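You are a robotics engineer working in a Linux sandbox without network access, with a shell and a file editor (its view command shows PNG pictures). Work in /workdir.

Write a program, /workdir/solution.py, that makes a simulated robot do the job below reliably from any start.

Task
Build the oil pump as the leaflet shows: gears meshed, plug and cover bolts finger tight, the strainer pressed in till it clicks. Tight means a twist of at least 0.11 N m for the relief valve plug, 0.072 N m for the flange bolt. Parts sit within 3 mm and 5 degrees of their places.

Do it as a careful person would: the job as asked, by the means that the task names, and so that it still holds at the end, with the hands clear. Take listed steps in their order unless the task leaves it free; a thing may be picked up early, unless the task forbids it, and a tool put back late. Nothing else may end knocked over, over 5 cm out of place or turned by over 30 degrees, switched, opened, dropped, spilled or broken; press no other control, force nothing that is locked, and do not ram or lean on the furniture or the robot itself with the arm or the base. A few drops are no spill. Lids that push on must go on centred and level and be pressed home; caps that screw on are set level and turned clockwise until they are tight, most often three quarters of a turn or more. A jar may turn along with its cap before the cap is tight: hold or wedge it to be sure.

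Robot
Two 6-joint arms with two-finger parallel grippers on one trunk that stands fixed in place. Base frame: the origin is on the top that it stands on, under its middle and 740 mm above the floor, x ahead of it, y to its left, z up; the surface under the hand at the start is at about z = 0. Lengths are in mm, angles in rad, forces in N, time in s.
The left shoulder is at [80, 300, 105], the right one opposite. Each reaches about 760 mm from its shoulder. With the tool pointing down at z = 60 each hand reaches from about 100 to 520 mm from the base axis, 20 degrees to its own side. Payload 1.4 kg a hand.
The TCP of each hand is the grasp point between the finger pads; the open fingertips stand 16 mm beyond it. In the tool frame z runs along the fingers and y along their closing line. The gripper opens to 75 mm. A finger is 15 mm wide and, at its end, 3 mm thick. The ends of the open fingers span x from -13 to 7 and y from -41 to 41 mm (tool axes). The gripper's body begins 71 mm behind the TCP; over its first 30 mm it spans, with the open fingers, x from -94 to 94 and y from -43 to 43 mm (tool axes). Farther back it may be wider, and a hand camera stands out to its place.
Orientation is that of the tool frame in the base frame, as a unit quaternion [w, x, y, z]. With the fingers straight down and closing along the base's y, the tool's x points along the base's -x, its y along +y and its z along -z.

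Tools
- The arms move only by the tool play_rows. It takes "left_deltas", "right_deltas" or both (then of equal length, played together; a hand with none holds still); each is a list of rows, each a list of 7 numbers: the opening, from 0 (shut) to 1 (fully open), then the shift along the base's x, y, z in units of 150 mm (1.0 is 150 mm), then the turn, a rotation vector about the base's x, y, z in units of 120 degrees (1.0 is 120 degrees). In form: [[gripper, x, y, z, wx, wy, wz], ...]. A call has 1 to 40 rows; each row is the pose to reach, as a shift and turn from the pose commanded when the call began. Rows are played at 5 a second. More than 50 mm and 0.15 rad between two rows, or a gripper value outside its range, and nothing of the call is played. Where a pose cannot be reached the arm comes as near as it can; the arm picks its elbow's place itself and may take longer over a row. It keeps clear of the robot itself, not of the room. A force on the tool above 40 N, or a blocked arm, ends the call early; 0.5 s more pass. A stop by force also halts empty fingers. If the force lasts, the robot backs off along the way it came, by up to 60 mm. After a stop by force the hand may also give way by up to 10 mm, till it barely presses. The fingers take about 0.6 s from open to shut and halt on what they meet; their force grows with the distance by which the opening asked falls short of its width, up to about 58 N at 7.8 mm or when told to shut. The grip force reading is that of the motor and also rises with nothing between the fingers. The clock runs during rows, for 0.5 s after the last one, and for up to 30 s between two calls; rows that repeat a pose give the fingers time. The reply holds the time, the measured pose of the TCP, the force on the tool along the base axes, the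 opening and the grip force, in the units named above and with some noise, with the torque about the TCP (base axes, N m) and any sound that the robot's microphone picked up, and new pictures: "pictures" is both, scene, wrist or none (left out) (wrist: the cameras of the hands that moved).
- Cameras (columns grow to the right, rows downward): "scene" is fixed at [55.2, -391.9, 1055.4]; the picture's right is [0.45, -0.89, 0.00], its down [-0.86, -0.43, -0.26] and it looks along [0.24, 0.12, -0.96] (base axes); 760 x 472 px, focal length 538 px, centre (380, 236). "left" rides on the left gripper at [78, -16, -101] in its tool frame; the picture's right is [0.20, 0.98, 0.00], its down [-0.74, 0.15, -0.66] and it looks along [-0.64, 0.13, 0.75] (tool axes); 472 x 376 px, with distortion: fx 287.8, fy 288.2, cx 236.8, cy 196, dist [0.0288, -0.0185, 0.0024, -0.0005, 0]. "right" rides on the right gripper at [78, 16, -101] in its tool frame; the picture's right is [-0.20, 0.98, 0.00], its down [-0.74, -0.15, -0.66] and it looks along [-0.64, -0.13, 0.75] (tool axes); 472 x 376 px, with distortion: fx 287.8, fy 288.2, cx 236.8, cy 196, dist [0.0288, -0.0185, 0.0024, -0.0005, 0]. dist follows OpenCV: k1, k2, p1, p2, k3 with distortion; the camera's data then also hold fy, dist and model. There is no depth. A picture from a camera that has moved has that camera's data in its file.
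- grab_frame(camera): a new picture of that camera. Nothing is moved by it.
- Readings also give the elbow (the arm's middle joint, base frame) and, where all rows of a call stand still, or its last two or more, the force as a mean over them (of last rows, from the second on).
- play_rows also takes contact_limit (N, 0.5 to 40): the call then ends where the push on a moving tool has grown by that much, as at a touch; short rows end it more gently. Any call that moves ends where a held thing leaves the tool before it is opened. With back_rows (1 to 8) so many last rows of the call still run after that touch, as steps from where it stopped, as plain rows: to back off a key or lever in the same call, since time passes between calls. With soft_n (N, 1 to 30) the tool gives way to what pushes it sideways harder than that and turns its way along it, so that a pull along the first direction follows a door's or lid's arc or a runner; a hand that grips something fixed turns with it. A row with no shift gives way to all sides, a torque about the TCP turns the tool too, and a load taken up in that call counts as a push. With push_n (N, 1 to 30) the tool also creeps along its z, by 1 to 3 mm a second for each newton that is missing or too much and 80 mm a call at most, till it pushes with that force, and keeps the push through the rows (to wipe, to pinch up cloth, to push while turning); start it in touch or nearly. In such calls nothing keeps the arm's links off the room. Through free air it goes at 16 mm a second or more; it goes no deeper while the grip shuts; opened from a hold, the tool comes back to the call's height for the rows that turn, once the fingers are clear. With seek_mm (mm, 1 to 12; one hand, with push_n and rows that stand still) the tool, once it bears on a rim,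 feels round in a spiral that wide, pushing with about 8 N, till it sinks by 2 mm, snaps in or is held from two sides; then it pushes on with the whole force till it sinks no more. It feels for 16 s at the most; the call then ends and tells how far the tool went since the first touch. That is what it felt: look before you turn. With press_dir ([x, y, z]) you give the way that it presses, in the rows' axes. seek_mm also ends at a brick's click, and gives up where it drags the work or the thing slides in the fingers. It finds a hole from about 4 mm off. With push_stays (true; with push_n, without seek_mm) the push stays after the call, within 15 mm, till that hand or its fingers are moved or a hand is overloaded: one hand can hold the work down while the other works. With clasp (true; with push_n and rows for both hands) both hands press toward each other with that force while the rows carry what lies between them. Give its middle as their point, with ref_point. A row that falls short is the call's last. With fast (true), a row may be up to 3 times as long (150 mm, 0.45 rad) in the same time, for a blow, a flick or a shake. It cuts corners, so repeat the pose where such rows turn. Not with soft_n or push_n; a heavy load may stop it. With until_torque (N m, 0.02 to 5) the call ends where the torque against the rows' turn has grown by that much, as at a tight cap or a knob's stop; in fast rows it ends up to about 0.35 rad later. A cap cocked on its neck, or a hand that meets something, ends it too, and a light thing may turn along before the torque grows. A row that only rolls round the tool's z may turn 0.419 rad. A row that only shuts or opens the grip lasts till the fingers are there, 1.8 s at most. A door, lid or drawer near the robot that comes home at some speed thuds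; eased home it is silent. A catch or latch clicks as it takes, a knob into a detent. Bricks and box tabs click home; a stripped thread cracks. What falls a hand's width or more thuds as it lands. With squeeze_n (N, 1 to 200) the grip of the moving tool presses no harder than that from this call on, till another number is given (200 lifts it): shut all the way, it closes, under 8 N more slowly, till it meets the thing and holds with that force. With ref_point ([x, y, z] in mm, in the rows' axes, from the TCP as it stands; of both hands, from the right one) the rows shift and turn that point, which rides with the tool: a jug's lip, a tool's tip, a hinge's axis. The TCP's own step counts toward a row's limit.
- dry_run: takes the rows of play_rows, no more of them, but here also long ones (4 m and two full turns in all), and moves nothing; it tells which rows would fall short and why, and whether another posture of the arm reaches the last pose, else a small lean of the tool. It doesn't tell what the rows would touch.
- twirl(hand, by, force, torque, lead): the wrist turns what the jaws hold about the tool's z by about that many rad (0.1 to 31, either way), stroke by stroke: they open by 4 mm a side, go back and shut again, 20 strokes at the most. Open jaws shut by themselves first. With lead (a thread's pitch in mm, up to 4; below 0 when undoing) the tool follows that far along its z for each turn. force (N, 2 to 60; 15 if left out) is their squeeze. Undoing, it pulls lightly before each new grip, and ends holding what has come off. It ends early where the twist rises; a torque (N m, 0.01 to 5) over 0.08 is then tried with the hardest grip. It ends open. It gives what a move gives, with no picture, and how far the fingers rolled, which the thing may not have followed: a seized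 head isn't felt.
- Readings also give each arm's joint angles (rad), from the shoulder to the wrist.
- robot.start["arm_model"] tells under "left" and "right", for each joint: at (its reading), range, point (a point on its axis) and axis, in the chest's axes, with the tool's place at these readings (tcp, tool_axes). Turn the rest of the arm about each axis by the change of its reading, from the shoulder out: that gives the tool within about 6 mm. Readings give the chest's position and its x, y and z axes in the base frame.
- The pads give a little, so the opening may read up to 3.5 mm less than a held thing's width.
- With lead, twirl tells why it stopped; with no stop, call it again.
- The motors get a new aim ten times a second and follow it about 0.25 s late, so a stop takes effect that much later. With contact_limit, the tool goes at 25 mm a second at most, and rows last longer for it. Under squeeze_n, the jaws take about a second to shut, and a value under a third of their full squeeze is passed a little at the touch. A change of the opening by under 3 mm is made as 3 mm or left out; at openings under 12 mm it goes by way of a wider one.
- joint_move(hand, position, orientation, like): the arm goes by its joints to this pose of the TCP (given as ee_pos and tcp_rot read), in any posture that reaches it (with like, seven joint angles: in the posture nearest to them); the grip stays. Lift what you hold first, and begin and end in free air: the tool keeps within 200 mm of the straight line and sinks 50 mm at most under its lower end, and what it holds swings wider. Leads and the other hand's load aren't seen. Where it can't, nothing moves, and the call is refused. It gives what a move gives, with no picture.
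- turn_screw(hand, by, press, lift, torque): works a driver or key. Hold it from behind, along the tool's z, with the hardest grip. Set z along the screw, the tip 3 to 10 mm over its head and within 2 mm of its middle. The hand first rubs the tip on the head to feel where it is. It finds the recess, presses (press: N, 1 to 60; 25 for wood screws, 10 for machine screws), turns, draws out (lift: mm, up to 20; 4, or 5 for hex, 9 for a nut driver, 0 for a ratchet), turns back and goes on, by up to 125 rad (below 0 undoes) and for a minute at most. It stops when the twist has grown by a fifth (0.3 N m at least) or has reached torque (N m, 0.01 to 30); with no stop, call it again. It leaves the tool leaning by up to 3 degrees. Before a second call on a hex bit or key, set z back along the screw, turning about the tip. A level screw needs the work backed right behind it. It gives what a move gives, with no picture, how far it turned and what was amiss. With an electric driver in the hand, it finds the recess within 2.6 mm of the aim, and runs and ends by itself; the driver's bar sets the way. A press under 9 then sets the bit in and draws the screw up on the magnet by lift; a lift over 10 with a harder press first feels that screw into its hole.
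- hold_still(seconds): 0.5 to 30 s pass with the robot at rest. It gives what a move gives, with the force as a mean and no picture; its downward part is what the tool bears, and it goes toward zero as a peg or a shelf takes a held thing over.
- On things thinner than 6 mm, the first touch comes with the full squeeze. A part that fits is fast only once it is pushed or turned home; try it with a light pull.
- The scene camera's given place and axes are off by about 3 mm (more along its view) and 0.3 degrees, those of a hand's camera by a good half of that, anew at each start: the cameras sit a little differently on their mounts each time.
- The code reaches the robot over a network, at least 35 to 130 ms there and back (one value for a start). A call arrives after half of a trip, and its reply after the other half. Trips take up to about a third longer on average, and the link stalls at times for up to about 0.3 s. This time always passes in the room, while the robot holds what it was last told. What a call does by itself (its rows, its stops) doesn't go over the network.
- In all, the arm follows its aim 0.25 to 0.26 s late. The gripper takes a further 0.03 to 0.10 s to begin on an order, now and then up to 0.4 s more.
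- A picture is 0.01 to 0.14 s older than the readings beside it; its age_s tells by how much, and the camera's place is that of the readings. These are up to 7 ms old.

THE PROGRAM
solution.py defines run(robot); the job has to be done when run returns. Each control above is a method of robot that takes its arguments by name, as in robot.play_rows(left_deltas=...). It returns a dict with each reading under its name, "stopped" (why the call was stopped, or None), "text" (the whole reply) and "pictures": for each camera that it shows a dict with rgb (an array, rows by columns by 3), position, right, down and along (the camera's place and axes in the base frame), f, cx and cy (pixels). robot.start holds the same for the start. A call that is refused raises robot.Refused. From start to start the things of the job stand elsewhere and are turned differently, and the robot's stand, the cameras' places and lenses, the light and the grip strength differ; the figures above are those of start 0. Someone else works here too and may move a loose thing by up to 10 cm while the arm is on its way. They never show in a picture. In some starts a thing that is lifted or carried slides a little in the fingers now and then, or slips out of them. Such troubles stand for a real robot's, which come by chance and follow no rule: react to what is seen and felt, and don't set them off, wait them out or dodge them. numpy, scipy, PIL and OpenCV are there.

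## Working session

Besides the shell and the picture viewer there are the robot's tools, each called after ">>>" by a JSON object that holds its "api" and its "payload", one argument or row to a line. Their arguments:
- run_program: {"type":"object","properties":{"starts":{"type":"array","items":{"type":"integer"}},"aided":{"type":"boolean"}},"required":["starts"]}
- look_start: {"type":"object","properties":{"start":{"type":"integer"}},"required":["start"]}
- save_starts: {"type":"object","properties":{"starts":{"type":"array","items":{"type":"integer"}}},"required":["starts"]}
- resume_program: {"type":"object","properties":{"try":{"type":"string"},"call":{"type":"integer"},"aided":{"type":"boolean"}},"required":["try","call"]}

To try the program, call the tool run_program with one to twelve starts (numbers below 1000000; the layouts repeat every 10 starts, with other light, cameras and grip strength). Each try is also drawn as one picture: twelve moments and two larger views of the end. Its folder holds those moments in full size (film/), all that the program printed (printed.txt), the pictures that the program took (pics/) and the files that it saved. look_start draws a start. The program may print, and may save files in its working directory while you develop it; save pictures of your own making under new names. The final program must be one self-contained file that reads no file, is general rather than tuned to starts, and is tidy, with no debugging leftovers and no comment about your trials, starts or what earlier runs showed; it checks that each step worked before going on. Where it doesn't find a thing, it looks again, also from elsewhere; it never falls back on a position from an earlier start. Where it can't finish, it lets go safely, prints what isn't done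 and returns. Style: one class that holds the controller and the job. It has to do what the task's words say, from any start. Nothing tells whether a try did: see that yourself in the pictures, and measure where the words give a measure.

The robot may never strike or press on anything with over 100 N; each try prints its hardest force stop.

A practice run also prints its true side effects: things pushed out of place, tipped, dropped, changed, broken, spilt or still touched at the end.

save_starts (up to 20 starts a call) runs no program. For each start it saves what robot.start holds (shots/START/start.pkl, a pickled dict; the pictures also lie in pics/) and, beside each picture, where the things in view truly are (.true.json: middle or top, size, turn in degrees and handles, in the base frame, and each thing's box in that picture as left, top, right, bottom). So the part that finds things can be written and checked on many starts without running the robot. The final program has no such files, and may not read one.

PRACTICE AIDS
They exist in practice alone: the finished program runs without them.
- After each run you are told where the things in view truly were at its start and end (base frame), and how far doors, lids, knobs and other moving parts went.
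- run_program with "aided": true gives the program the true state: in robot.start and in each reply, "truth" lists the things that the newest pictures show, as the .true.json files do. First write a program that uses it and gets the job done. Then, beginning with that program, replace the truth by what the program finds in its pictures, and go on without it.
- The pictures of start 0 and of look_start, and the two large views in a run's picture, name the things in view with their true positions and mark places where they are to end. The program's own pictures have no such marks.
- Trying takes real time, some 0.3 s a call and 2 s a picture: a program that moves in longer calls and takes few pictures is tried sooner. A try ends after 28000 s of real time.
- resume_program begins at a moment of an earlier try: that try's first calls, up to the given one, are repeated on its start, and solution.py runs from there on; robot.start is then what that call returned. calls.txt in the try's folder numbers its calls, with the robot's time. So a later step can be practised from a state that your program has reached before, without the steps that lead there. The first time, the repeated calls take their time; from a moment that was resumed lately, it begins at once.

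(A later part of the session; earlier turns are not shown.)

```bash
cd /workdir/dev; wc -l m*.py; cat m4_job.py
```

```text
   77 m0_head.py
  211 m1_shapes.py
  280 m2_vision.py
   58 m3_arm.py
  566 m4_job.py
  384 m5_run.py
   81 m6_screw.py
   85 m7_all.py
   11 mos.py
 1753 total

# ---------------------------------------------------------------- grips

# For each part: its width in the fingers, how high the fingertips come on it, the turn that leaves it the same,
# the tilts (degrees) at which it rests firmly on a level top, and others at which it may be found.
GRIPS = {"spindle": (12, 33, 0, (0, 90), ()), "drive gear": (40.2, 42, PITCH, (90,), (0, 62, 180)),
         "idler gear": (40.2, 15, PITCH, (0,), (90,)), "plunger": (15.7, 13, 0, (0, 90), ()),
         "spring": (13.7, 15, 0, (0, 90), ()), "plug": (22, 11, np.pi / 3, (0, 90), (70, 180)),
         "dowel": (10, 11, 0, (0, 90), ()), "cover": (28, 10, 2 * np.pi, (0,), ()),
         "bolt": (13, 20.4, np.pi / 3, (74, 104), (0, 180)), "strainer": (57, 58, 0, (71,), (0, 180))}
# The parts whose two ends are alike.
REVERSIBLE = ("spindle", "idler gear", "plunger", "spring", "dowel")
LEANS = rad(np.r_[-150:-50:10, -50:-24:5, -18, -12, -6, 0, 7, 14, 20:51:5, 60:151:10])
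TIP, PAD = (2.5, 0, 16), np.array([2.0, 0, 12.5])
HOPELESS = 400
# How ill a grip suits the work on the pump, by its lean (degrees).
LEAN_FAULTS = [-56, -50, -15, 0, 40, 50, 60, 61], [HOPELESS, 70, 8, 0, 10, 30, 70, HOPELESS]


def corners_of(kind):
    return np.concatenate([piece["corners"] for piece in bulk(PARTS[kind])])


def size_of(kind):
    return np.ptp(corners_of(kind), axis=0).max() / 2


def middle_of(kind):
    return (corners_of(kind).min(0) + corners_of(kind).max(0)) / 2


def colour_of(kind):
    return next(piece["colour"] for piece in PARTS[kind] if "colour" in piece)


def plainness(kind, view, model, where, screens, share):
    """How plainly a part shows at a pose: by the share of its edges found, its colour and how much is in sight."""
    shown, whole = (len(showing(view, model, where, some)[0]) for some in (screens, []))
    framed = in_picture(view, project(view, carry(where, model["inside"]))).mean()
    return np.sqrt(framed * shown / (whole + 1)) * (share + 0.4 * stands_out(view, model, where, colour_of(kind)))


def any_pose(kind, looks, centre, ground):
    """Seeks a part within 20 mm of a point, however it is turned, in several looks at once.

    It has to rest on the ground's solids, not in them. Returns the best (score, pose).
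    """
    def index(offsets):
        return np.round(offsets / 2).astype(int) @ [91 * 91, 91, 1]

    def unlikely(turn, places):
        arms, middles = corners @ turn[:3, :3].T, index(places - centre + 90)
        core, skin = (gaps.take(index(size * arms)[:, None] + middles, mode="clip") for size in (0.5, 1))
        return 0.6 * (core < -3).mean(0) + np.clip((skin.min(0) - 4) / 30, 0, 0.3)

    model, steps = shape(moved(PARTS[kind], pose(-middle_of(kind)))), np.arange(-20, 21, 2)
    corners, space = (corners_of(kind) - middle_of(kind))[::3], centre + grid(*[np.arange(-90, 91, 2)] * 3)
    gaps = np.minimum(clearance(space, 0, ground, 15.0), space[:, 2]).astype(np.float32)
    places, across, cells = centre + grid(steps, steps, steps), pose(grid(1.3 * steps, 1.3 * steps, [0])), []
    for _, base, _ in looks:
        seen = carry(base, np.r_[[centre], places])
        cells.append((seen[1:, :2] / seen[1:, 2:] * seen[0, 2] - seen[0, :2])[:, ::-1] / 2.6 + 10)
    guesses, found = [], []
    for turns in attitudes(kind):
        alike = []
        for turn in turns:
            total = -len(looks) * unlikely(turn, places)
            for (view, base, screens), cell in zip(looks, cells):
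                middle = base @ pose(centre) @ turn
                scores = appraise(view, model, middle, across @ middle, screens[:1], 2)
                total += read(scores.reshape(21, 21, 1), cell)[:, 0]
            alike.append((total.max(), pose(places[total.argmax()]) @ turn))
        guesses += sorted(alike, key=lambda guess: -guess[0])[:5]
    for _, guess in guesses:
        at, share, _ = refine(looks, model, guess, guess, [4, 4, 4, 0.15, 0.15, 0.2], (6, 4, 3, 2, 1.5, 1.5))
        scores = [plainness(kind, view, model, base @ at, screens, share) for view, base, screens in looks]
        score = (np.mean(scores) + np.median(scores)) / 2 - unlikely(at, at[None, :3, 3])[0]
        found.append((score, at @ pose(-middle_of(kind))))
    return max(found, key=lambda one: one[0])


def grip_axis(kind):
    return np.array([*(BOSS if kind == "cover" else (0, 0)), GRIPS[kind][1]])


def grips_on(kind, turns):
    """Tool poses that hold a part, in its own axes, by lean and turn; the last two leans take it by its ends.

    Also gives for each lean the width held, and how ill it suits the work on the pump.
    """
    tall, tips = corners_of(kind)[:, 2].max(), np.array([(FRONT, 16), *FINGER[:2, 1::-1]]) - PAD[::2]
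    lifts = np.minimum((np.c_[np.sin(LEANS), np.cos(LEANS)] @ tips.T).max(1), 5.8)
    by_ends = pose([0, 0, tall / 2], np.outer([1, -1], [np.pi / 2, 0, 0]))
    grips = np.r_[flat(0, 0, GRIPS[kind][1] + lifts) @ heading(0, LEANS), by_ends]
    faults = np.interp(np.degrees(LEANS), *LEAN_FAULTS)
    return (flat(*grip_axis(kind)[:2], 0, turns) @ (grips @ pose(-PAD))[:, None],
            np.r_[[GRIPS[kind][0]] * len(LEANS), tall, tall][:, None], np.r_[faults, [HOPELESS] * 2][:, None])


def other_end(kind):
    """The turn that puts a part's top where its foot was."""
    return pose([0, 0, corners_of(kind)[:, 2].max() + corners_of(kind)[:, 2].min()], [np.pi, 0, 0])


def attitudes(kind):
    """Tilt by tilt, the turns that cover all the ways in which a part can lean."""
    period, most = GRIPS[kind][2], 20 if kind == "cover" else 90 if kind in REVERSIBLE else 180
    spins = np.linspace(0, period, max(int(period / 0.18), 1), endpoint=False)
    for tilt in rad(np.arange(0, most + 1, 10)):
        ways = np.linspace(0, 2 * np.pi, 1 + int(32 * np.sin(tilt)), endpoint=False)
        tilts = pose(turn=tilt * np.c_[-np.sin(ways), np.cos(ways), 0 * ways])
        yield (tilts[:, None] @ flat(0, 0, 0, spins)).reshape(-1, 4, 4)


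def resting(kind, tilt):
    """The pose of a part that rests, tilted so far, with its middle over the origin."""
    turn = pose(turn=[0, rad(tilt), 0]) @ flat(0, 0, 0, GRIPS[kind][2] / 2 if tilt % 180 else 0)
    corners = carry(turn, corners_of(kind))
    return pose(-np.r_[(corners.min(0) + corners.max(0))[:2] / 2, corners[:, 2].min()]) @ turn


# ---------------------------------------------------------------- the job

ROW_UNITS = np.array([150, 150, 150] + [rad(120)] * 3)
ROCKING = np.array([-0.016, -0.024, -0.008])
CONVINCING = 0.5
# How far a thing may be from where it is thought: before calibration, standing on the bench, just after a look.
UNSURE = [30, 30, 15, 0.06, 0.06, 0.2]
ON_BENCH = [15, 15, 3, 0.013, 0.013, 0.3]
STEADY = [1.5, 1.5, 0.8, 0.005, 0.005, 0.02]
# The same for a part: firm in the fingers, straight or aslant, after it has slid in them, and in its hole.
HELD = [1.0, 0.6, 0.25, 0.008, 0.02, 0.05]
HELD_ASLANT = [0.3, 0.6, 0.6, 0.008, 0.02, 0.05]
SLID = [1.5, 0.6, 1.0, 0.015, 0.1, 0.05]
SOCKETED = [0.3, 0.3, 0.2, 0.003, 0.003, 1]
# Rounds of views over the bench: the hand's distance from the base, its height, its lean and its bearings.
ROUNDS = [(240, 190, 14, (-14, 14, 42)), (310, 190, 20, (-20, 10, 40, 62)), (150, 160, 0, (60, 30))]
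# The part of the bench that is searched, and the heights of the tops on which a fallen part can lie.
AREA, TOPS = ((40, 770), (-620, 240)), (0, 8, BLOCK_TOP, FLOOR, DECK, DECK + LID)
# The leaflet's steps: the part, its axis on the pump, and the heights of its foot at the hole's mouth,
# when it is let go and at home.
STEPS = [("spindle", IDLER_AXIS, FLOOR, 37, 28),
         ("drive gear", DRIVE_AXIS, FLOOR, 33, 18),
         ("idler gear", IDLER_AXIS, DECK, 60, FLOOR),
         ("plunger", TOWER, DECK, 62, 15),
         ("spring", TOWER, DECK, 60, 37),
         ("plug", TOWER, DECK, DECK, 64),
         *[("dowel", at, DECK, 64, 60) for at in DOWEL_HOLES],
         ("cover", (0, 0), DECK + 8, DECK, DECK),
         *[("bolt", at, DECK + LID, DECK, 64) for at in BOLT_HOLES],
         ("strainer", BOSS, DECK + BOSS_TOP, 86, 84)]
# For each thread: its pitch, and the twist above friction (N m) that it is brought to.
THREADS = {"plug": (1.5, 0.25), "bolt": (1.25, 0.33)}
# Where a part is aimed beside its hole, one try after the other.
FEELING = [(0, 0), (0, 0), (-1.5, 0), (1.5, 0), (0, 1.3), (0, -1.3), (-3, 0), (3, 0)]


def need(condition, trouble):
    if not condition:
        raise RuntimeError(trouble)


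class PumpBuilder:
    """Moves the right arm, keeps track of every thing and works through the leaflet.

    A stand is whatever carries parts: the pump, a block, the hand, or the spot under a loose part.
    Each part notes the stand that it is on (None if it is lost), its pose there, and whether it is out of any hole.
    """

    def __init__(self, robot):
        self.robot, self.state = robot, robot.start
        self.chain = chain_of(robot.start, "right")
        self.hub = self.chain["points"][0, :2]
        self.body = shape(MAST + [prism(disc(66, *self.hub * [1, side], 16), 0, 165) for side in (1, -1)])
        picture = robot.start["pictures"]["right"]
        self.mount = inv(self.reading()) @ frame(picture["position"], [picture[k] for k in ("right", "down", "along")])
        self.offsets, self.bench, self.white, self.view = np.zeros(6), 0.0, None, None
        self.aim, self.doubt, self.opening, self.clicked = self.angles(), 0.5, 75.0, False
        self.stands, self.shunned = {}, []
        self.parts = [dict(kind=kind, on=block, at=pose(place), loose=False, holes=[(block, pose(place), BLOCK_TOP)])
                      for block in STOCK for kind, place, _ in STOCK[block]]
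        self.parts += [dict(kind=kind, on=kind, at=pose(), loose=True, holes=[]) for kind in ("idler gear", "cover")]

    # ------------------------------------------------------------ where the arm is and can be

    def reading(self):
        turn = Rotation.from_quat(np.roll(self.state["right_tcp_rot"], -1))
        return pose(self.state["right_ee_pos"], turn.as_rotvec())

    def angles(self):
        return inverse(self.chain, self.reading(), np.array(self.state["right_joint angles"])[JOINTS])[0]

    def width(self):
        return self.state["right_gripper_width"]

    def tool_at(self, angles):
        """Where the tool truly is at these joint readings."""
        return forward(self.chain, angles + self.offsets)[0]

    def tool(self):
        return self.tool_at(self.angles())

    def bearing(self, where):
        return np.arctan2(where[..., 1, 3] - self.hub[1], where[..., 0, 3] - self.hub[0])

    def solve(self, goals):
        """Joint readings for true tool pose(s), and by how much they miss."""
        seed = np.tile(self.chain["at"] * [0, 1, 1, 1, 1, 0], goals.shape[:-2] + (1,))
        seed[..., 0] = self.bearing(goals)
        return inverse(self.chain, goals, seed, self.offsets)

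    def gaps(self, centres, radii):
        """How far balls stay from the bench, the robot's own body and every known thing."""
        gaps = np.minimum(centres[..., 2] - radii - self.bench, clearance(centres, radii, self.body))
        for stand, where in self.stands.items():
            if self.pieces(stand):
                solids, wary = shape(bulk(self.pieces(stand))), 8 if stand == "leaflet" else 0
                gaps = np.minimum(gaps, clearance(carry(inv(where), centres), radii + wary, solids))
        return gaps

    def room(self, angles, widths, load=True):
        """How far hand, load and forearm stay from everything at these joint readings, with a margin sideways."""
        tools, _, joints = forward(self.chain, angles + self.offsets)
        spread = np.broadcast_to(widths, angles.shape[:-1])[..., None, None] * HAND[:, 4:] * tools[..., None, :3, 1]
        forearm = joints[..., 2:3, :] + np.array([[0.5], [0.75], [1.0]]) * (joints[..., 3:4, :] - joints[..., 2:3, :])
        solids = bulk(self.pieces("hand")) if load else []
        held = np.concatenate([np.zeros((0, 3))] + [solid["corners"][::3] for solid in solids])
        hand = carry(tools, HAND[:, :3]) + spread
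        centres = np.concatenate([hand, forearm, joints[..., 4:, :], carry(tools, held)], -2)
        return self.gaps(centres + [0, 0, 2], np.r_[HAND[:, 3], [50] * 5, np.zeros(len(held))] + 2).min(-1)

    def strain(self, goals, widths, above, margin=1):
        """How awkward each tool pose is, with the pose some way above it; those that led to trouble count more."""
        widths, total = np.broadcast_to(widths, goals.shape[:-2]), 12 * abs(goals[..., 2, 1])
        for tool in self.shunned:
            total += 16 * np.exp(-((difference(goals, tool) / [70, 70, 70, 0.5, 0.5, 0.5]) ** 2).sum(-1))
        total[(goals[..., 2, 2] > -0.5) | (widths > 75)] = HOPELESS
        for poses in (goals, pose([0, 0, above]) @ goals):
            left = total < HOPELESS
            if left.any():
                angles, miss = self.solve(poses[left])
                spare = np.minimum(angles - self.chain["low"], self.chain["high"] - angles).min(1)
                total[left] += (40 * miss + 150 * np.maximum(0.1 - spare, 0) + 1.2 * abs(angles[:, 5])
                                + 7 * np.maximum(0.9 - angles[:, 2], 0))
                angles, left = angles[total[left] < HOPELESS], total < HOPELESS
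                room = self.room(angles, widths[left], False)
                total[left] += 25 * np.maximum(-room - 1.5, 0) + np.maximum(margin - room, 0)
        return np.minimum(total, HOPELESS)

    # ------------------------------------------------------------ moving

    def play(self, path, opening=None, look=False, **limits):
        """Runs through joint readings, five a second. Tells whether nothing stopped it."""
        self.opening = self.opening if opening is None else float(np.clip(opening, 0, 75))
        path = np.r_[path, [path[-1]] * 2] if look else path
        for first in range(0, len(path), 40):
            some = path[first:first + 40]
            steps = difference(forward(self.chain, some)[0], forward(self.chain, self.aim)[0]) / ROW_UNITS
            pictures = "wrist" if look and first + 40 >= len(path) else "none"
            self.state = self.robot.play_rows(right_deltas=[[self.opening / 75] + row for row in steps.tolist()],
                                              pictures=pictures, **limits)
            self.aim = some[-1]
            self.clicked |= "snap" in str(self.state.get("heard"))
            stopped = self.state["stopped"] or "out of reach" in self.state["text"]
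            if stopped:
                self.aim, self.doubt = self.angles(), 0.9
                break
        if look:
            self.take_in((self.state["pictures"] or self.robot.grab_frame(camera="right")["pictures"])["right"])
        for part in self.parts:
            if part["on"] == "hand" and (self.width() < 0.6 * part["width"] or "left the tool" in str(stopped)):
< truncated lines 282-319 >
...h = cost, way
            if best < 100:
                break
        arrived = self.play(self.pace(path, 30 if self.pieces("hand") else 44), opening, **options)
        need(arrived or (opening == 75 and not self.state["stopped"]), "the hand met something")

    def line(self, goal, step):
        """Tool poses on the straight way to a goal."""
        start = self.tool_at(self.aim)
        change = difference(goal, start)
        shares = np.linspace(0, 1, 2 + int(norm(change * LEVER) / step))[1:, None]
        return pose(start[:3, 3] + shares * change[:3], shares * change[3:]) @ pose(-start[:3, 3]) @ start

    def steer(self, goals, pivot, rocking, **options):
        """Follows tool poses while rocking about a point on the tool, which keeps the joints from sticking."""
        sizes = np.broadcast_to(rocking, len(goals)) * (-1) ** np.arange(len(goals))
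        turns = np.outer(sizes, carry(flat(0, 0, 0, self.bearing(goals[0])), [ROCKING])[0])
        points = carry(goals, [pivot])[:, 0]
        return self.play(self.solve(pose(points, turns) @ pose(-points) @ goals)[0], **options)

    def glide(self, goals, pivot=TIP, **options):
        """Follows tool poses through free air, comes to rest at the last and learns how far the arm trails."""
        rocking = np.r_[np.full(len(goals), 0.7), np.linspace(1.5, 0, 9)]
        need(self.steer(np.r_[goals, [goals[-1]] * 9], pivot, rocking, **options), "the hand met something")
        if self.bears():
            need(self.tool()[2, 3] < goals[-1, 2, 3] + 4, "the hand rests on something")
        else:
            self.aim = self.aim + self.doubt * (self.angles() - self.aim)
            self.doubt = max(0.2, self.doubt / 2)

    def bears(self):
        return self.state["right_force"][2] > 13

    def settle(self, goal, within=np.inf, pivot=TIP, step=5, **options):
        """Goes straight to a pose, again and again while the tool rests too far from it."""
        for again in range(6):
            self.glide(self.line(goal, step), pivot, **options)
            if norm(difference(self.tool(), goal)[:3]) < within * (1 + again / 8) or self.bears():
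                break

    def rise(self, height, step=7, rocking=0, **options):
        return self.steer(self.line(pose([0, 0, height]) @ self.tool_at(self.aim), step), TIP, rocking, **options)

    def park_left(self):
        """Draws the idle hand back beside its own base."""
        base = chain_of(self.robot.start, "left")["points"][0]
        shift = (base + [150, 90, 0] - self.state["left_ee_pos"]) * [1, 1, 0]
        rows = [[1.0, *(shift * share / 150).tolist(), 0.0, 0.0, 0.0] for share in np.linspace(0, 1, 13)[1:]]
        self.state = self.robot.play_rows(left_deltas=rows, pictures="none")

    # ------------------------------------------------------------ seeing

    def take_in(self, picture):
        self.view = develop(picture, self.white)
        self.white = self.view["white"]
        self.view.update(angles=self.angles(), width=self.width())

    def camera(self, view):
        return self.tool_at(view["angles"]) @ self.mount

    def seen(self, where):
        """A pose in the axes of the newest view."""
        return inv(self.camera(self.view)) @ where

    def part(self, kind):
        return next(part for part in self.parts if part["kind"] == kind)

    def where(self, part):
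        return (self.tool() if part["on"] == "hand" else self.stands[part["on"]]) @ part["at"]

    def pieces(self, stand, but=None):
        """A stand with the parts that it carries."""
        parts = [part for part in self.parts if part["on"] == stand]
        own = list(STANDS.get(stand, []))
        if stand == "pump":
            own += SEAM if any(part["kind"] == "cover" and not part["loose"] for part in parts) else OPEN_DECK
        return own + [piece for part in parts if part is not but for piece in moved(PARTS[part["kind"]], part["at"])]

    def screens(self, view, but=None):
        """What may hide things in a view: the gripper, its load and the known stands."""
        hand, back = gripper(view["width"]) + (self.pieces("hand") if but != "hand" else []), inv(self.camera(view))
        stands = [(shape(bulk(self.pieces(stand))), back @ where)
                  for stand, where in self.stands.items() if stand != but and self.pieces(stand)]
        return [(shape(bulk(hand)), inv(self.mount))] + stands

    def match(self, view, stand, guess, slack, spread, but=None):
        """The pose of a stand in one view, sought `slack` mm around a guess, and how well it shows."""
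        doubtful = bulk(moved(PARTS[but["kind"]], but["at"])) if but else []
        model, screens, camera = shape(self.pieces(stand, but) + doubtful), self.screens(view, stand), self.camera(view)
        prior = start = inv(camera) @ guess
        size = max(norm(model["points"][:, :2], axis=1).max(), 2 * slack)
        while slack > 1:
            steps, pixels = np.linspace(-slack, slack, 9), slack / 4 * view["focal"][0] / norm(prior[:3, 3])
            poses = start @ flat(*grid(steps, steps, steps[1::3] / 2, steps[1:-1] / size).T)
            start = poses[rate(view, model, start, poses, screens, max(0.6 * pixels, 0.8)).argmax()]
            slack /= 4
        fit, share, count = refine([(view, pose(), screens)], model, start, prior, spread)
        return camera @ fit, share * min(1, count / (60 if stand in STANDS else 30))

    def see(self, stand, slack=0, but=None):
        """Brings a stand's pose up to date from the newest picture. Tells whether it shows there."""
        guess, spread = self.stands[stand], ON_BENCH if slack else STEADY
        best = least = 0.38 if stand in STANDS else CONVINCING
        guess = flat(*guess[:3, 3], yaw_of(guess)) if slack else guess
        for reach in (slack, 16) if slack else (1.5, 5):
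            where, share = self.match(self.view, stand, guess, reach, spread, but)
            if stand in PARTS:
                # A small thing's size tells little of its distance: go also by its top and by its last place.
                ray = where[:3, 3] - self.camera(self.view)[:3, 3]
                trust = np.array([2, 2, 2] if slack < 10 else [15, 15, 2]) ** -2.0
                by_size = (GRIPS[stand][0] / 2 + size_of(stand)) / 0.3
                where[:3, 3] -= ray * ((where - guess)[:3, 3] * trust @ ray) / (ray * trust @ ray + by_size ** 2)
                share += 0.2 * stands_out(self.view, shape(self.pieces(stand)), self.seen(where), colour_of(stand))
            if share > best:
                best, self.stands[stand] = share, where
            self.note("see", stand, share, difference(where, guess))
            if best > 0.62:
                break
        return best > least

    def see_part(self, part, spread, shifts=((0, 0, 0, 0, 0, 0),), least=0.0):
        """Fits one part's pose on its stand, from the likeliest of some shifts about the point where it is gripped.

        Tells how well it shows; the pose is kept only if that is above `least`.
        """
        view, stand, middle = self.view, part["on"], pose(grip_axis(part["kind"]))
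        base = inv(self.mount) if stand == "hand" else self.seen(self.stands[stand])
        others = bulk(self.pieces(stand, part))
        if stand == "hand":
            view = blanked(view, shape(self.pieces("pump")), self.seen(self.stands["pump"]), self.screens(view, "pump"))
        screens = self.screens(view, stand) + ([(shape(others), base)] if others else [])
        model, prior = shape(moved(PARTS[part["kind"]], inv(middle))), base @ part["at"] @ middle
        poses = prior @ nudge(shifts)
        scores = rate(view, model, prior, poses, screens) - 0.004 * norm(np.array(shifts)[:, :3], axis=1)
        start = poses[scores.argmax()]
        fit, share, count = refine([(view, pose(), screens)], model, start, prior, spread, (3, 2, 1.5, 1.5))
        share *= min(1, count / 20)
        if stand != "hand":
            share += 0.2 * max(stands_out(view, model, fit, colour_of(part["kind"])), 0)
        if share > least:
            part["at"] = inv(base) @ fit @ inv(middle)
        self.note("part", part["kind"], share, twist(inv(prior) @ fit), count)
        return share

    def note(self, *what):
        pass

    def look_at(self, place, spot=(10, 0, 75), away=()):
        """Takes a picture with a place at some spot before the fingers, from another side than in some views."""
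        def sight(cameras):
            return (cameras[..., :3, 3] - place) / norm(cameras[..., :3, 3] - place, axis=-1, keepdims=True)

        rolls, leans = grid(rad([0, -35, 35, -70, 70]), rad([-10, 0, 10, 20, 30, 40, 50])).T
        goals = pose(place) @ heading(self.bearing(pose(place)) + rolls, leans) @ pose(-np.array(spot))
        sights, first = sight(goals @ self.mount), 12 if self.gaps(place[None], 0)[0] > 0 else 36
        blocked = (self.gaps(place + sights[:, None] * np.arange(first, 150, 8)[:, None], 4) < 0).any(1)
        costs = self.strain(goals, 75, 5, 20) + 8 * abs(leans) + 35 * blocked
        costs += sum(30 * np.maximum(1 - norm(sights - sight(self.camera(view)), axis=1) / 0.7, 0) for view in away)
        self.travel(goals[costs.argmin()], 75, look=True)

    def look_around(self, radius, height, lean, bearings):
        views = []
        for bearing in rad(bearings):
            place = self.hub + radius * np.array([np.cos(bearing), np.sin(bearing)])
            self.travel(pose([*place, height]) @ heading(bearing, rad(lean)), 75, look=True)
            views.append(self.view)
        return views

    def glances(self, centre, count=18):
        """Yields views of the bench, each of the spots least seen so far that lie nearest to a place."""
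        spots = grid(*[np.arange(*span, 20) for span in AREA], [self.bench + 8])
        apart = norm(spots[:, None, :2] - spots[:, :2], axis=-1)
        within = (abs(norm(spots[:, :2] - self.hub, axis=1) - 410) < 310) & (self.gaps(spots + [0, 0, 75], 0) > 0)
        wanted = within * (40 + norm(spots[:, :2] - centre[:2], axis=1)) ** -3
        away = []
        for _ in range(count):
            target = ((apart < 70) @ wanted).argmax()
            self.look_at(spots[target], (-25, 0, 140), away)
            away = [self.view]
            yield self.view
            points = carry(inv(self.camera(self.view)), spots)
            seen = in_sight(self.view, points, 380, 15)
            for model, where in self.screens(self.view):
                seen &= ~hidden(points, model, where, 3)
            wanted *= np.where(seen, 0.03, np.where(apart[target] < 70, 0.4, 1))

    # ------------------------------------------------------------ getting to know the bench

    def find(self, stand, views, centre=(380, -180), reach=420, spread=ON_BENCH):
        """Seeks an upright stand anywhere in some views. Tells whether it is now known."""
        self.stands.pop(stand, None)
        for view in views:
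            view["camera"] = pose([0, 0, -self.bench]) @ self.camera(view)
            view["free"] = unhidden(view, self.screens(view))
        model = shape(self.pieces(stand))
        size = norm(model["points"][:, :2], axis=1).max()
        cell = 1.5 if size < 30 else 2.5
        turns = np.arange(0, PITCH if stand == "idler gear" else 2 * np.pi, max(1.3 * cell / size, 0.04))
        best = CONVINCING
        for _, guess in sweep(views, model, centre, reach, cell, turns):
            guess = pose([0, 0, self.bench]) @ guess
            seen = [len(showing(v, model, inv(self.camera(v)) @ guess, self.screens(v, stand))[0])
                    / norm((inv(self.camera(v)) @ guess)[:3, 3]) for v in views]
            where, share = self.match(views[np.argmax(seen)], stand, guess, 6, spread)
            if share > best:
                best, self.stands[stand] = share, where
        self.note("found", stand, best, self.stands.get(stand, pose())[:3, 3])
        return best > CONVINCING

    def seek(self, stand, centre=(380, -180)):
        """Looks all over the bench for a stand whose place is not known."""
        need(any(self.find(stand, [view]) for view in self.glances(centre)), f"the {stand} is not to be seen")

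    def fit_mount(self, views):
        """Finds the camera's true place from the outline of the open fingers."""
        model, given, places = shape(gripper(views[0]["width"])), inv(self.mount), []
        poses = given @ pose(grid(*[np.arange(-9, 9.1, 1.5)] * 3))
        start = poses[sum(rate(view, model, given, poses, []) for view in views[:3]).argmax()]
        for view in views:
            places.append(inv(refine([(view, pose(), [])], model, start, given, [5, 5, 5, 1e-5, 1e-5, 1e-5])[0])[:3, 3])
        self.mount[:3, 3] = np.median(places, axis=0)

    def fit_joints(self, view, sightings):
        """Adds the pump in a view to the sightings, and finds the joints' offsets from all of them."""
        def misses(x):
            pumps = forward(self.chain, angles + np.r_[0, x[:5]])[0] @ self.mount @ seen @ pose([0, 0, DECK])
            return np.r_[(difference(pumps, flat(*x[5:]) @ pose([0, 0, DECK])) * LEVER).ravel(), x[:5] / 0.04, x[7] / 8]

        pump = self.stands["pump"]
        where, share = self.match(view, "pump", pump, 24, UNSURE)
        sighting = inv(self.camera(view)) @ where
        if share > 0.7 and len(showing(view, shape(OPEN_DECK), sighting, self.screens(view, "pump"))[0]) > 130:
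            sightings.append((view["angles"], sighting))
            angles, seen = map(np.array, zip(*sightings))
            first = np.r_[self.offsets[1:], pump[:3, 3], yaw_of(pump)]
            x = least_squares(misses, first, loss="soft_l1", x_scale="jac").x
            self.offsets, self.bench, self.stands["pump"] = np.r_[0, x[:5]], x[7], flat(*x[5:])

    def survey(self):
        """Calibrates the camera and the joints on the pump, and finds everything else."""
        views, sightings = self.look_around(*ROUNDS[0]), []
        self.fit_mount(views)
        more = (view for way in ROUNDS[1:] for view in self.look_around(*way))
        found = any(self.find("pump", [view], spread=UNSURE) for view in itertools.chain(views[::-1], more))
        need(found, "the pump is not to be seen")
        pump = self.stands["pump"]
        for roll, lean in ((0, 25), (50, 25), (70, 0), (0, 5), (-70, 0), (-50, 25)):
            yaw = self.bearing(pump) + rad(roll)
            self.travel(flat(*pump[:2, 3], 130, yaw) @ pose([25, 0, 0]) @ heading(0, rad(lean)), look=True)
            self.fit_joints(self.view, sightings)
        views += self.look_around(*ROUNDS[1]) + self.look_around(*ROUNDS[2])
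        for view in views:
            self.fit_joints(view, sightings)
        self.note("calibrated", len(sightings), np.degrees(self.offsets[1:]), self.bench, self.mount[:3, 3])
        need(len(sightings) > 3, "the pump does not show well enough")
        for stand in ("bolt block", "parts block", "leaflet", "cover", "idler gear"):
            self.find(stand, views)
```

```bash
cd /workdir/dev; cat m5_run.py
```

```text
    # ------------------------------------------------------------ finding a lost part

    def lose(self, part):
        """Notes that a part is not where it was thought to be."""
        part.update(on=None, at=self.where(part))
        need(False, f"the {part['kind']} is lost")

    def clues(self, kind):
        """For each pixel of the newest view, what is known left out: its likeness to a part's colour, and its edges."""
        view, back = self.view, inv(self.camera(self.view))
        known = [(shape(bulk(PARTS[part["kind"]])), back @ self.where(part)) for part in self.parts
                 if part["on"] in self.stands and (part["kind"] != "cover" or colour_of(kind) == GREY)]
        known += [(shape(LEAFLET), back @ self.stands["leaflet"])] if "leaflet" in self.stands else []
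        free = unhidden(view, known + self.screens(view)[:1])[..., None]
        likes = [likeness(view["colours"], colour) for colour in (colour_of(kind), BENCH, WOOD, BLUE)]
        edges = cv2.GaussianBlur(free * np.dstack([view["field"], norm(view["field"], axis=-1)]), (0, 0), 2)
        return np.dstack([free * (likes[0] / (sum(likes) + 0.02))[..., None], edges])

    def likely_spots(self, kind, clues, centre, reach):
        """Points on level tops near a place, where the newest view shows a part's colour and edges of all kinds."""
        def middles():
            return spots[:, :3] + spots[:, 3:] * [0, 0, 1]

        def mean_clues(around):
            return read(clues, project(self.view, carry(back, middles()[:, None] + level(around, 0)))).mean(1)

        back, half, size = inv(self.camera(self.view)), min(GRIPS[kind][0] / 2, 12), size_of(kind)
        spots = grid(*[np.arange(*span, 4) for span in AREA], np.array(TOPS) + self.bench, [half, GRIPS[kind][1]])
        spots = spots[norm(spots[:, :2] - centre[:2], axis=1) < reach]
        spots = spots[in_sight(self.view, carry(back, middles()), 450)]
        spots = spots[mean_clues([(0, 0)])[:, 0] > 0.4]
        spots = spots[(self.gaps(spots[:, :3] + [0, 0, 9], 0) > 4) & (self.gaps(spots[:, :3] - [0, 0, 4.5], 0) < 0)]
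        for model, where in self.screens(self.view):
            spots = spots[~hidden(carry(back, middles()), model, where, 0)]
        edges = mean_clues(np.concatenate([disc(share * size, corners=20) for share in (0.4, 0.7, 1)]))
        scores = mean_clues(disc(0.6 * half, corners=8))[:, 0] * (edges[:, 3] - norm(edges[:, 1:3], axis=1))
        scores, chosen = scores / (1 + norm(spots[:, :2] - centre[:2], axis=1) / 400), []
        while len(chosen) < 16 and scores.max(initial=0) > 0.01:
            chosen.append(spots[scores.argmax(), :3])
            scores[norm(spots[:, :3] - chosen[-1], axis=1) < size] = 0
        return chosen

    def spy(self, part, centre, reach, doubted):
        """Seeks a part in the newest view, in every way in which it can rest. Returns the best (score, stand, rest)."""
        kind, view, back = part["kind"], self.view, inv(self.camera(self.view))
        clues, model, size, period = self.clues(kind), shape(PARTS[kind]), size_of(kind), GRIPS[kind][2]
        view["tint"] = clues[..., :1]
        steps, guesses = np.linspace(-1, 1, 11) * (0.7 * size + 2), []
        spots = [spot for spot in self.likely_spots(kind, clues, centre, reach)
                 if all(norm(spot - at) > size for at in doubted)]
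        for tilt in GRIPS[kind][3] + GRIPS[kind][4]:
            rest = resting(kind, tilt)
            for spot, yaw in itertools.product(spots, np.arange(0, 2 * np.pi if tilt % 180 else period or 0.1, 0.21)):
                stands = flat(*(spot + grid(steps, steps, [0])).T, yaw)
                poses, middle = back @ stands @ rest, back @ flat(*spot, yaw) @ rest
                blur = round(max(0.5 * (steps[1] - steps[0]) * view["focal"][0] / norm(middle[:3, 3]), 1))
                scores = appraise(view, model, middle, poses, [], blur)
                guesses.append((scores.max(), stands[scores.argmax()], rest))
        found, fell, spread = [(0.0, None, None)], part["at"], [5, 5, size / 12, size / 600, size / 600, 0.3]
        for _, stand, rest in sorted(guesses, key=lambda guess: -guess[0])[:16]:
            part.update(on=kind, at=rest)
            stand, share = self.match(view, kind, stand, steps[1] - steps[0] + 1, spread)
            score = plainness(kind, view, model, back @ stand @ rest, self.screens(view, kind), share)
            found.append((score, stand, rest))
        part.update(on=None, at=fell)
        return max(found, key=lambda one: one[0])

    def pin_down(self, part, stand, centre):
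        """Seeks a part, however it leans, by three looks at a point on a stand. Tells whether it shows there."""
        kind, looks, views, ground = part["kind"], [], [], shape(self.pieces(stand))
        for _ in range(3):
            self.look_at(carry(self.stands[stand], [centre])[0], away=views)
            views.append(self.view)
            if self.see(stand, 8) or kind == "cover":
                view, base = self.view, self.seen(self.stands[stand])
                if kind != "cover":
                    view = blanked(view, ground, base, self.screens(view, stand))
                looks.append((dict(view, tint=self.clues(kind)[..., :1]), base, self.screens(view)))
        if len(looks) < 2:
            return False
        score, at = any_pose(kind, looks, centre, ground)
        middle = carry(at, [middle_of(kind)])[0]
        if score > 0.35 and abs(middle - centre).max() > 13:
            score, at = max((score, at), any_pose(kind, looks, middle, ground), key=lambda one: one[0])
        self.note("pinned", score, np.r_[at[:3, 3], np.degrees(tilt_of(at))])
        if score > (0.48 if colour_of(kind) == GREY else 0.62):
            part.update(on=stand, at=at, loose=True)
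        return part["on"] == stand

    def look_closer(self, part, place, first):
        """Tells whether a part lies at a place where a first look, with that score, seemed to show it."""
        kind = part["kind"]
        self.look_at(place + [0, 0, 10])
        score, spot, rest = self.spy(part, place, 30, [])
        self.note("closer", score, spot is not None and np.r_[spot[:3, 3], np.degrees([yaw_of(spot), tilt_of(rest)])])
        if score < 0.4:
            return False
        for stand in self.stands.keys() & {"pump", *STOCK}:
            where = inv(self.stands[stand]) @ spot @ rest
            if clearance(carry(where, corners_of(kind)), 0, shape(self.pieces(stand))).min() < 5:
                if self.pin_down(part, stand, carry(where, [middle_of(kind)])[0]):
                    return True
                score -= 0.45
        if score > max(CONVINCING, 0.98 - first / 2):
            self.stands[kind] = flat(*spot[:3, 3], yaw_of(spot))
            part.update(on=kind, at=rest, loose=True)
        return part["on"] == kind

    def hunt(self, part, holes):
        """Looks for a lost part: at those of some holes that it was over, then ever farther from where it was last."""
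        kind, last, fell, doubted = part["kind"], part["at"], part["at"][:3, 3], []
        self.stands.pop(kind, None)
        for stand, at, mouth in holes:
            if stand in self.stands and norm((self.stands[stand] @ at)[:2, 3] - fell[:2]) < 25:
                part.update(on=stand, at=at, loose=False)
                self.face(part, [self.view])
                if self.in_hole(part):
                    return
                part.update(on=None, at=last)
                if self.pin_down(part, stand, np.r_[at[:2, 3], mouth + 0.7 * middle_of(kind)[2]]):
                    return
        for count, _ in enumerate(self.glances(fell)):
            first, spot, rest = self.spy(part, fell, np.inf, doubted)
            self.note("spied", count, first, spot is not None and np.r_[spot[:3, 3], np.degrees([yaw_of(spot), tilt_of(rest)])])
            if first > 0.62 - 0.01 * count:
                if self.look_closer(part, spot[:3, 3], first + 0.03 * count):
                    return
                doubted.append(spot[:3, 3])
        need(False, f"the {kind} is not to be found")

    # ------------------------------------------------------------ taking a part

    def turns_of(self, part):
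        """The turns about its axis by which a part can be gripped; a loose hexagon turns itself in the fingers."""
        period = GRIPS[part["kind"]][2]
        fixed = period == PITCH or (period == np.pi / 3 and not part["loose"])
        return np.arange(0, 2 * np.pi - 0.01, period if fixed else rad(15))

    def free_spot(self):
        """The spot of the bench, within easy reach, that has most room round it."""
        radii, bearings = grid([270, 310, 350], rad(np.arange(-30, 71, 8))).T
        spots = level(self.hub + radii[:, None] * np.c_[np.cos(bearings), np.sin(bearings)], self.bench)
        around = spots[:, None] + level(np.r_[disc(45, corners=8), disc(95, corners=12), [(0, 0)]], 15)
        return spots[(self.gaps(around, 0) * np.r_[[3] * 8, [1] * 12, 9]).sum(1).argmax()]

    def plan_grip(self, part, seat):
        """The best grip on a part, its width, and where the part has to be set down on its way, if anywhere."""
        def any_turn(costs):
            return costs if kind == "cover" else costs.min(-1, keepdims=True)

        kind, station = part["kind"], None
        grips, widths, faults = grips_on(kind, self.turns_of(part))
        ends = [part["at"]] + ([part["at"] @ other_end(kind)] if part["loose"] and kind in REVERSIBLE else [])
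        here = self.strain((self.stands[part["on"]] @ ends)[:, None, None] @ grips, widths + 12, 25)
        here += 10 * (abs(grips[..., 2, 1]) > 0.9)
        there = faults + any_turn(self.strain(self.stands["pump"] @ seat @ grips, widths + 6, 22))
        costs = here + there
        if part["loose"] and costs.min() > 18:
            # Let go at a tilt near one of its firm rests, a part comes to rest there.
            rests = GRIPS[kind][3]
            tilts = rests + ((6,) if rests[0] == 0 else ()) + ((110,) if rests[-1] else ())
            spot = self.free_spot()
            ways = flat(*spot, self.bearing(pose(spot)) + rad([0, 90, 180, 270]))
            stations = np.array([ways @ resting(kind, tilt) for tilt in tilts])
            falls = abs(np.subtract.outer(tilts, rests)).argmin(1)
            stops = any_turn(self.strain(stations[:, :, None, None] @ grips, widths + 10, 15))
            onward = there
            for _ in range(3):
                detours = 12 + stops + (stops + onward).min((2, 3), keepdims=True)[falls]
                onward = np.minimum(there, detours.min((0, 1)))
            costs = here + onward
        end, lean, turn = np.unravel_index(costs.argmin(), costs.shape)
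        if costs[end, lean, turn] < (here + there)[end, lean, turn]:
            station = stations.reshape(-1, 4, 4)[detours[:, :, lean, turn % detours.shape[3]].argmin()]
        self.note("grip", kind, np.degrees(np.r_[LEANS, 9, 9][lean]), end, turn, costs.min(), here[end, lean, turn], station is not None and np.degrees(tilt_of(station)))
        need(costs.min() < HOPELESS, f"the {kind} is out of reach")
        part["at"], grip = ends[end], grips[lean, turn]
        where = self.where(part)
        tips = carry(where @ grip, [(FRONT, 0, 16), *np.insert(FINGER[:3, 1::-1], 1, 0, axis=1)])
        lift = np.clip(carry(where, corners_of(kind))[:, 2].min() + 0.8 - tips[:, 2].min(), 0, 2)
        return inv(where) @ pose([0, 0, lift]) @ where @ grip, widths[lean, 0], station

    def see_source(self, part):
        """Measures a part in its block. Tells whether it shows there."""
        period = GRIPS[part["kind"]][2]
        turns = grid([0], [0], [0], [0], [0], np.linspace(-period / 2, period / 2, 13))
        return part["loose"] or part["on"] == "pump" or self.see_part(part, SOCKETED, turns, 0.3 if period else 2) > 0.3

    def see_neighbours(self, stand):
        """Measures the large things close to a loose part, which the fingers have to pass."""
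        for other in ("pump", *STOCK):
            if stand in PARTS and other in self.stands and norm((self.stands[other] - self.stands[stand])[:2, 3]) < 160:
                self.see(other, 5)

    def face(self, part, away=()):
        """Looks at a part, following its stand if that has been moved."""
        stand = part["on"]
        for _ in range(4):
            if stand not in self.stands:
                self.seek(stand)
            self.look_at(carry(self.where(part), [grip_axis(part["kind"])])[0], away=away)
            if self.see(stand, 12):
                return
            self.note("MOVED", stand)
            if stand == part["kind"]:
                self.lose(part)
            before, away = self.stands[stand][:2, 3], [self.view]
            if stand != "pump" and not self.find(stand, [self.view], before, 130):
                self.seek(stand, before)
        need(False, f"the {stand} does not show well enough")

    def take(self, part, seat):
        """Picks a part up. Returns where it has to be set down to be gripped anew, if anywhere."""
        kind, stand = part["kind"], part["on"]
        self.face(part)
        if not self.see_source(part):
            self.lose(part)
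        self.see_neighbours(stand)
        grip, width, station = self.plan_grip(part, seat)
        tall = carry(self.where(part), corners_of(kind))[:, 2].max() - carry(self.where(part) @ grip, [TIP])[0, 2]
        above = pose([0, 0, tall + 7])
        self.travel(above @ self.where(part) @ grip, width + (18 if abs(grip[2, 1]) > 0.9 else 12))
        self.settle(above @ self.where(part) @ grip, look=True)
        need(self.see(stand, 4), f"the {stand} has moved")
        self.see_source(part)
        if norm(difference(above @ self.where(part) @ grip, self.tool())[:2]) > 3:
            self.settle(above @ self.where(part) @ grip, 2.5)
        self.settle(self.where(part) @ grip, 1.3)
        self.grip(0, look=True)
        self.see(stand)
        self.note("shut", self.width(), self.state["right_finger_force"], twist(inv(self.where(part) @ grip) @ self.tool()))
        if not -4.5 < self.width() - width < (3 if part["loose"] else 1) or self.state["stopped"]:
            self.lose(part)
        sunk = max({"pump": DECK + LID, kind: 0}.get(stand, BLOCK_TOP) - part["at"][2, 3], 0)
        at = inv(self.tool()) @ self.where(part)
        if kind != "cover":
            period = PITCH if "gear" in kind else 1e-3
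            at = at @ flat(0, 0, 0, period * np.round(np.arctan2(-at[1, 0], at[1, 1]) / period))
        part.update(on="hand", at=at, width=self.width(), shows=0.0)
        self.doubt = 0.5
        self.rise(sunk + 6, 3, 0.7)
        self.rise(14, look=True)
        self.see_held(part)
        return station

    def see_held(self, part):
        """Measures how a part sits in the fingers; it may have slid in them."""
        before, near = part["at"], np.linspace(-2.1, 2.1, 7) if not part["shows"] else [-0.7, 0, 0.7]
        spread = HELD if tilt_of(before) > rad(147) else HELD_ASLANT
        share = self.see_part(part, spread, grid(near, near, [0], [0], [0], [0]))
        if share < max(0.55, 0.8 * part["shows"]):
            swing = inv(before)[:3, 1]
            slides = [np.r_[inv(before)[:3, :3] @ [x, 0, z], angle * swing]
                      for x, z, angle in grid(np.arange(-4, 4.1), [-2, 0, 2, 4, 6], rad(np.arange(-24, 25, 3)))]
            fitted, part["at"] = part["at"], before
            better = self.see_part(part, SLID, slides, share + 0.08)
            if better <= share + 0.08:
                part["at"] = fitted
            self.note("SLID?", share, better)
            share = max(share, better)
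        part["shows"] = max(share, (part["shows"] + share) / 2)

    def let_go(self, part, stand, rest):
        opening = self.width() + 9.5
        part.update(on=stand, at=rest, loose=stand is None)
        self.grip(opening)
        self.doubt = 0.5
        self.rise(32, look=True)

    def set_down(self, part, station=None):
        """Lays the held part on the bench, in a given pose or else as it is held."""
        kind = part["kind"]
        if station is None:
            turn = pose(-self.where(part)[:3, 3]) @ self.where(part)
            station = pose(self.free_spot() - [0, 0, carry(turn, corners_of(kind))[:, 2].min()]) @ turn
        station = self.handiest(part, station)
        self.travel(pose([0, 0, 14]) @ station @ inv(part["at"]), look=True)
        self.see_held(part)
        self.settle(pose([0, 0, 8]) @ station @ inv(part["at"]), 2.5)
        self.rise(-10, 1.5, 0.3)
        self.let_go(part, None, station)

    # ------------------------------------------------------------ fitting a part

    def seat_for(self, kind, axis, height):
        """The pose of a part in its hole. The idler meshes with the drive gear; the last parts go by the cover."""
        if kind in ("bolt", "strainer"):
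            return self.part("cover")["at"] @ flat(*axis, height - DECK)
        return flat(*axis, height, PITCH / 2 - yaw_of(self.part("drive gear")["at"]) if kind == "idler gear" else 0)

    def handiest(self, part, goal):
        """Of the turns in which the held part fits a place, the one that suits the arm best."""
        step = GRIPS[part["kind"]][2] if part["kind"] in ("drive gear", "idler gear", "cover") else rad(15)
        goals = goal @ flat(0, 0, 0, np.arange(0, 2 * np.pi - 0.01, step))
        return goals[self.strain(goals @ inv(part["at"]), self.width() + 7, 18).argmin()]

    def over(self, part, seat, height):
        """The tool's pose with the held part some way above a seat."""
        return self.stands["pump"] @ seat @ pose([0, 0, height]) @ inv(part["at"])

    def off(self, part, seat):
        return twist(inv(self.stands["pump"] @ seat) @ self.where(part))

    def hover(self, part, seat):
        for _ in range(3):
            self.settle(self.over(part, seat, 3.5), pivot=part["at"][:3, 3], look=True)
            need(self.see("pump", 3), "the pump is not to be seen")
            self.see_held(part)
            self.note("hover", self.off(part, seat))
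            if norm(self.off(part, seat)[:2]) < 1.3:
                break

    def sink(self, part, seat, depth):
        """Rocks the held part down into its hole. Tells how deep it went."""
        line = self.line(self.over(part, seat, -depth), 1.0)
        self.steer(np.r_[line, [line[-1]] * 3], part["at"][:3, 3], np.r_[np.ones(len(line)), 0.7, 0.4, 0], look=True)
        self.see("pump")
        self.note("sunk", depth, self.off(part, seat), self.state["right_force"])
        return -self.off(part, seat)[2]

    def insert(self, part, seat, depth):
        """Carries the held part to the pump and leads it from the hole's mouth down to a seat. Returns the mouth."""
        kind = part["kind"]
        seat = inv(self.stands["pump"]) @ self.handiest(part, self.stands["pump"] @ seat) @ pose([0, 0, depth])
        self.travel(self.over(part, seat, max(DECK - seat[2, 3], 0) + 14), look=True)
        need(self.see("pump", 8), "the pump is not to be seen")
        self.see_held(part)
        for aside in FEELING:
            self.hover(part, seat)
            aim = seat @ pose([*aside, 0])
            entered = depth < 9 or self.sink(part, aim, 6) > 3
            if entered and self.sink(part, aim, depth + 2.5 * (kind in THREADS)) > depth - 3:
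                return seat
        need(False, f"the {kind} does not go in")

    def press_home(self, part, seat, depth):
        """Pushes the held part on till it clicks."""
        for beyond in (7, 11, 15, 19):
            if not self.clicked:
                self.sink(part, seat, depth + beyond)
        self.steer(self.line(self.over(part, seat, -depth - 1), 2), TIP, 0)

    def shows_colour(self, part, points):
        """The share of some points on the pump that show a part's hue."""
        colours = read(self.view["colours"], project(self.view, carry(self.seen(self.stands["pump"]), points)))
        along = colours @ colour_of(part["kind"]) / norm(colour_of(part["kind"]))
        return np.mean(along > np.maximum(0.85 * norm(colours, axis=1), 0.27))

    def sticks_out(self, part):
        """Tells whether a part covers any of the tower's top."""
        return self.shows_colour(part, level(disc(10.5, *TOWER, 24), DECK)) > 0.1

    def in_tower(self, part):
        """Looks straight down the tower's bore. Tells whether the part is what shows there."""
        tower = self.stands["pump"] @ pose([*TOWER, DECK + 175])
        yaws = self.bearing(tower) + rad(np.arange(-90, 91, 30))
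        goals = pose(tower[:3, 3]) @ heading(yaws, -0.35) @ pose(-self.mount[:3, 3])
        self.travel(goals[self.strain(goals, 75, 5).argmin()], 75, look=True)
        bore = np.concatenate([disc(radius, *TOWER, 12) for radius in (2, 4, 5.5, 7)])
        share = self.see("pump", 8, part) and self.shows_colour(part, level(bore, DECK - 10))
        self.note("bore", share)
        return share > 0.15 and not self.sticks_out(part)

    def in_hole(self, part):
        """Tells whether a part is in the hole where it is thought to be, and measures how deep."""
        kind, rest, near = part["kind"], part["at"], [-0.7, 0, 0.7]
        if not self.see(part["on"], 5, part):
            return False
        if part["on"] == "pump" and kind in ("plunger", "spring"):
            self.note("proud", self.sticks_out(part))
            return not self.sticks_out(part) and self.in_tower(part)
        reach = min(GRIPS[kind][2] / 2, 0.06 if kind == "cover" else 1)
        turns = np.linspace(-reach, reach, 13 if reach else 1)
        fits = []
        for heights, spread in (([0], 1.5), (np.arange(0, 30, 1.0), 10)):
            part["at"] = rest
            shifts = grid(near, near, heights, [0], [0], turns)
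            share = self.see_part(part, [0.6, 0.6, spread, 0.005, 0.005, 0.01 + reach], shifts)
            fits.append((share - spread / 70, part["at"]))
            self.note("seated", share, twist(inv(rest) @ part["at"]))
        share, at = max(fits, key=lambda fit: fit[0])
        shows = share > (0.4 if kind == "strainer" else 0.57)
        part["at"] = at if shows else rest
        return shows
```

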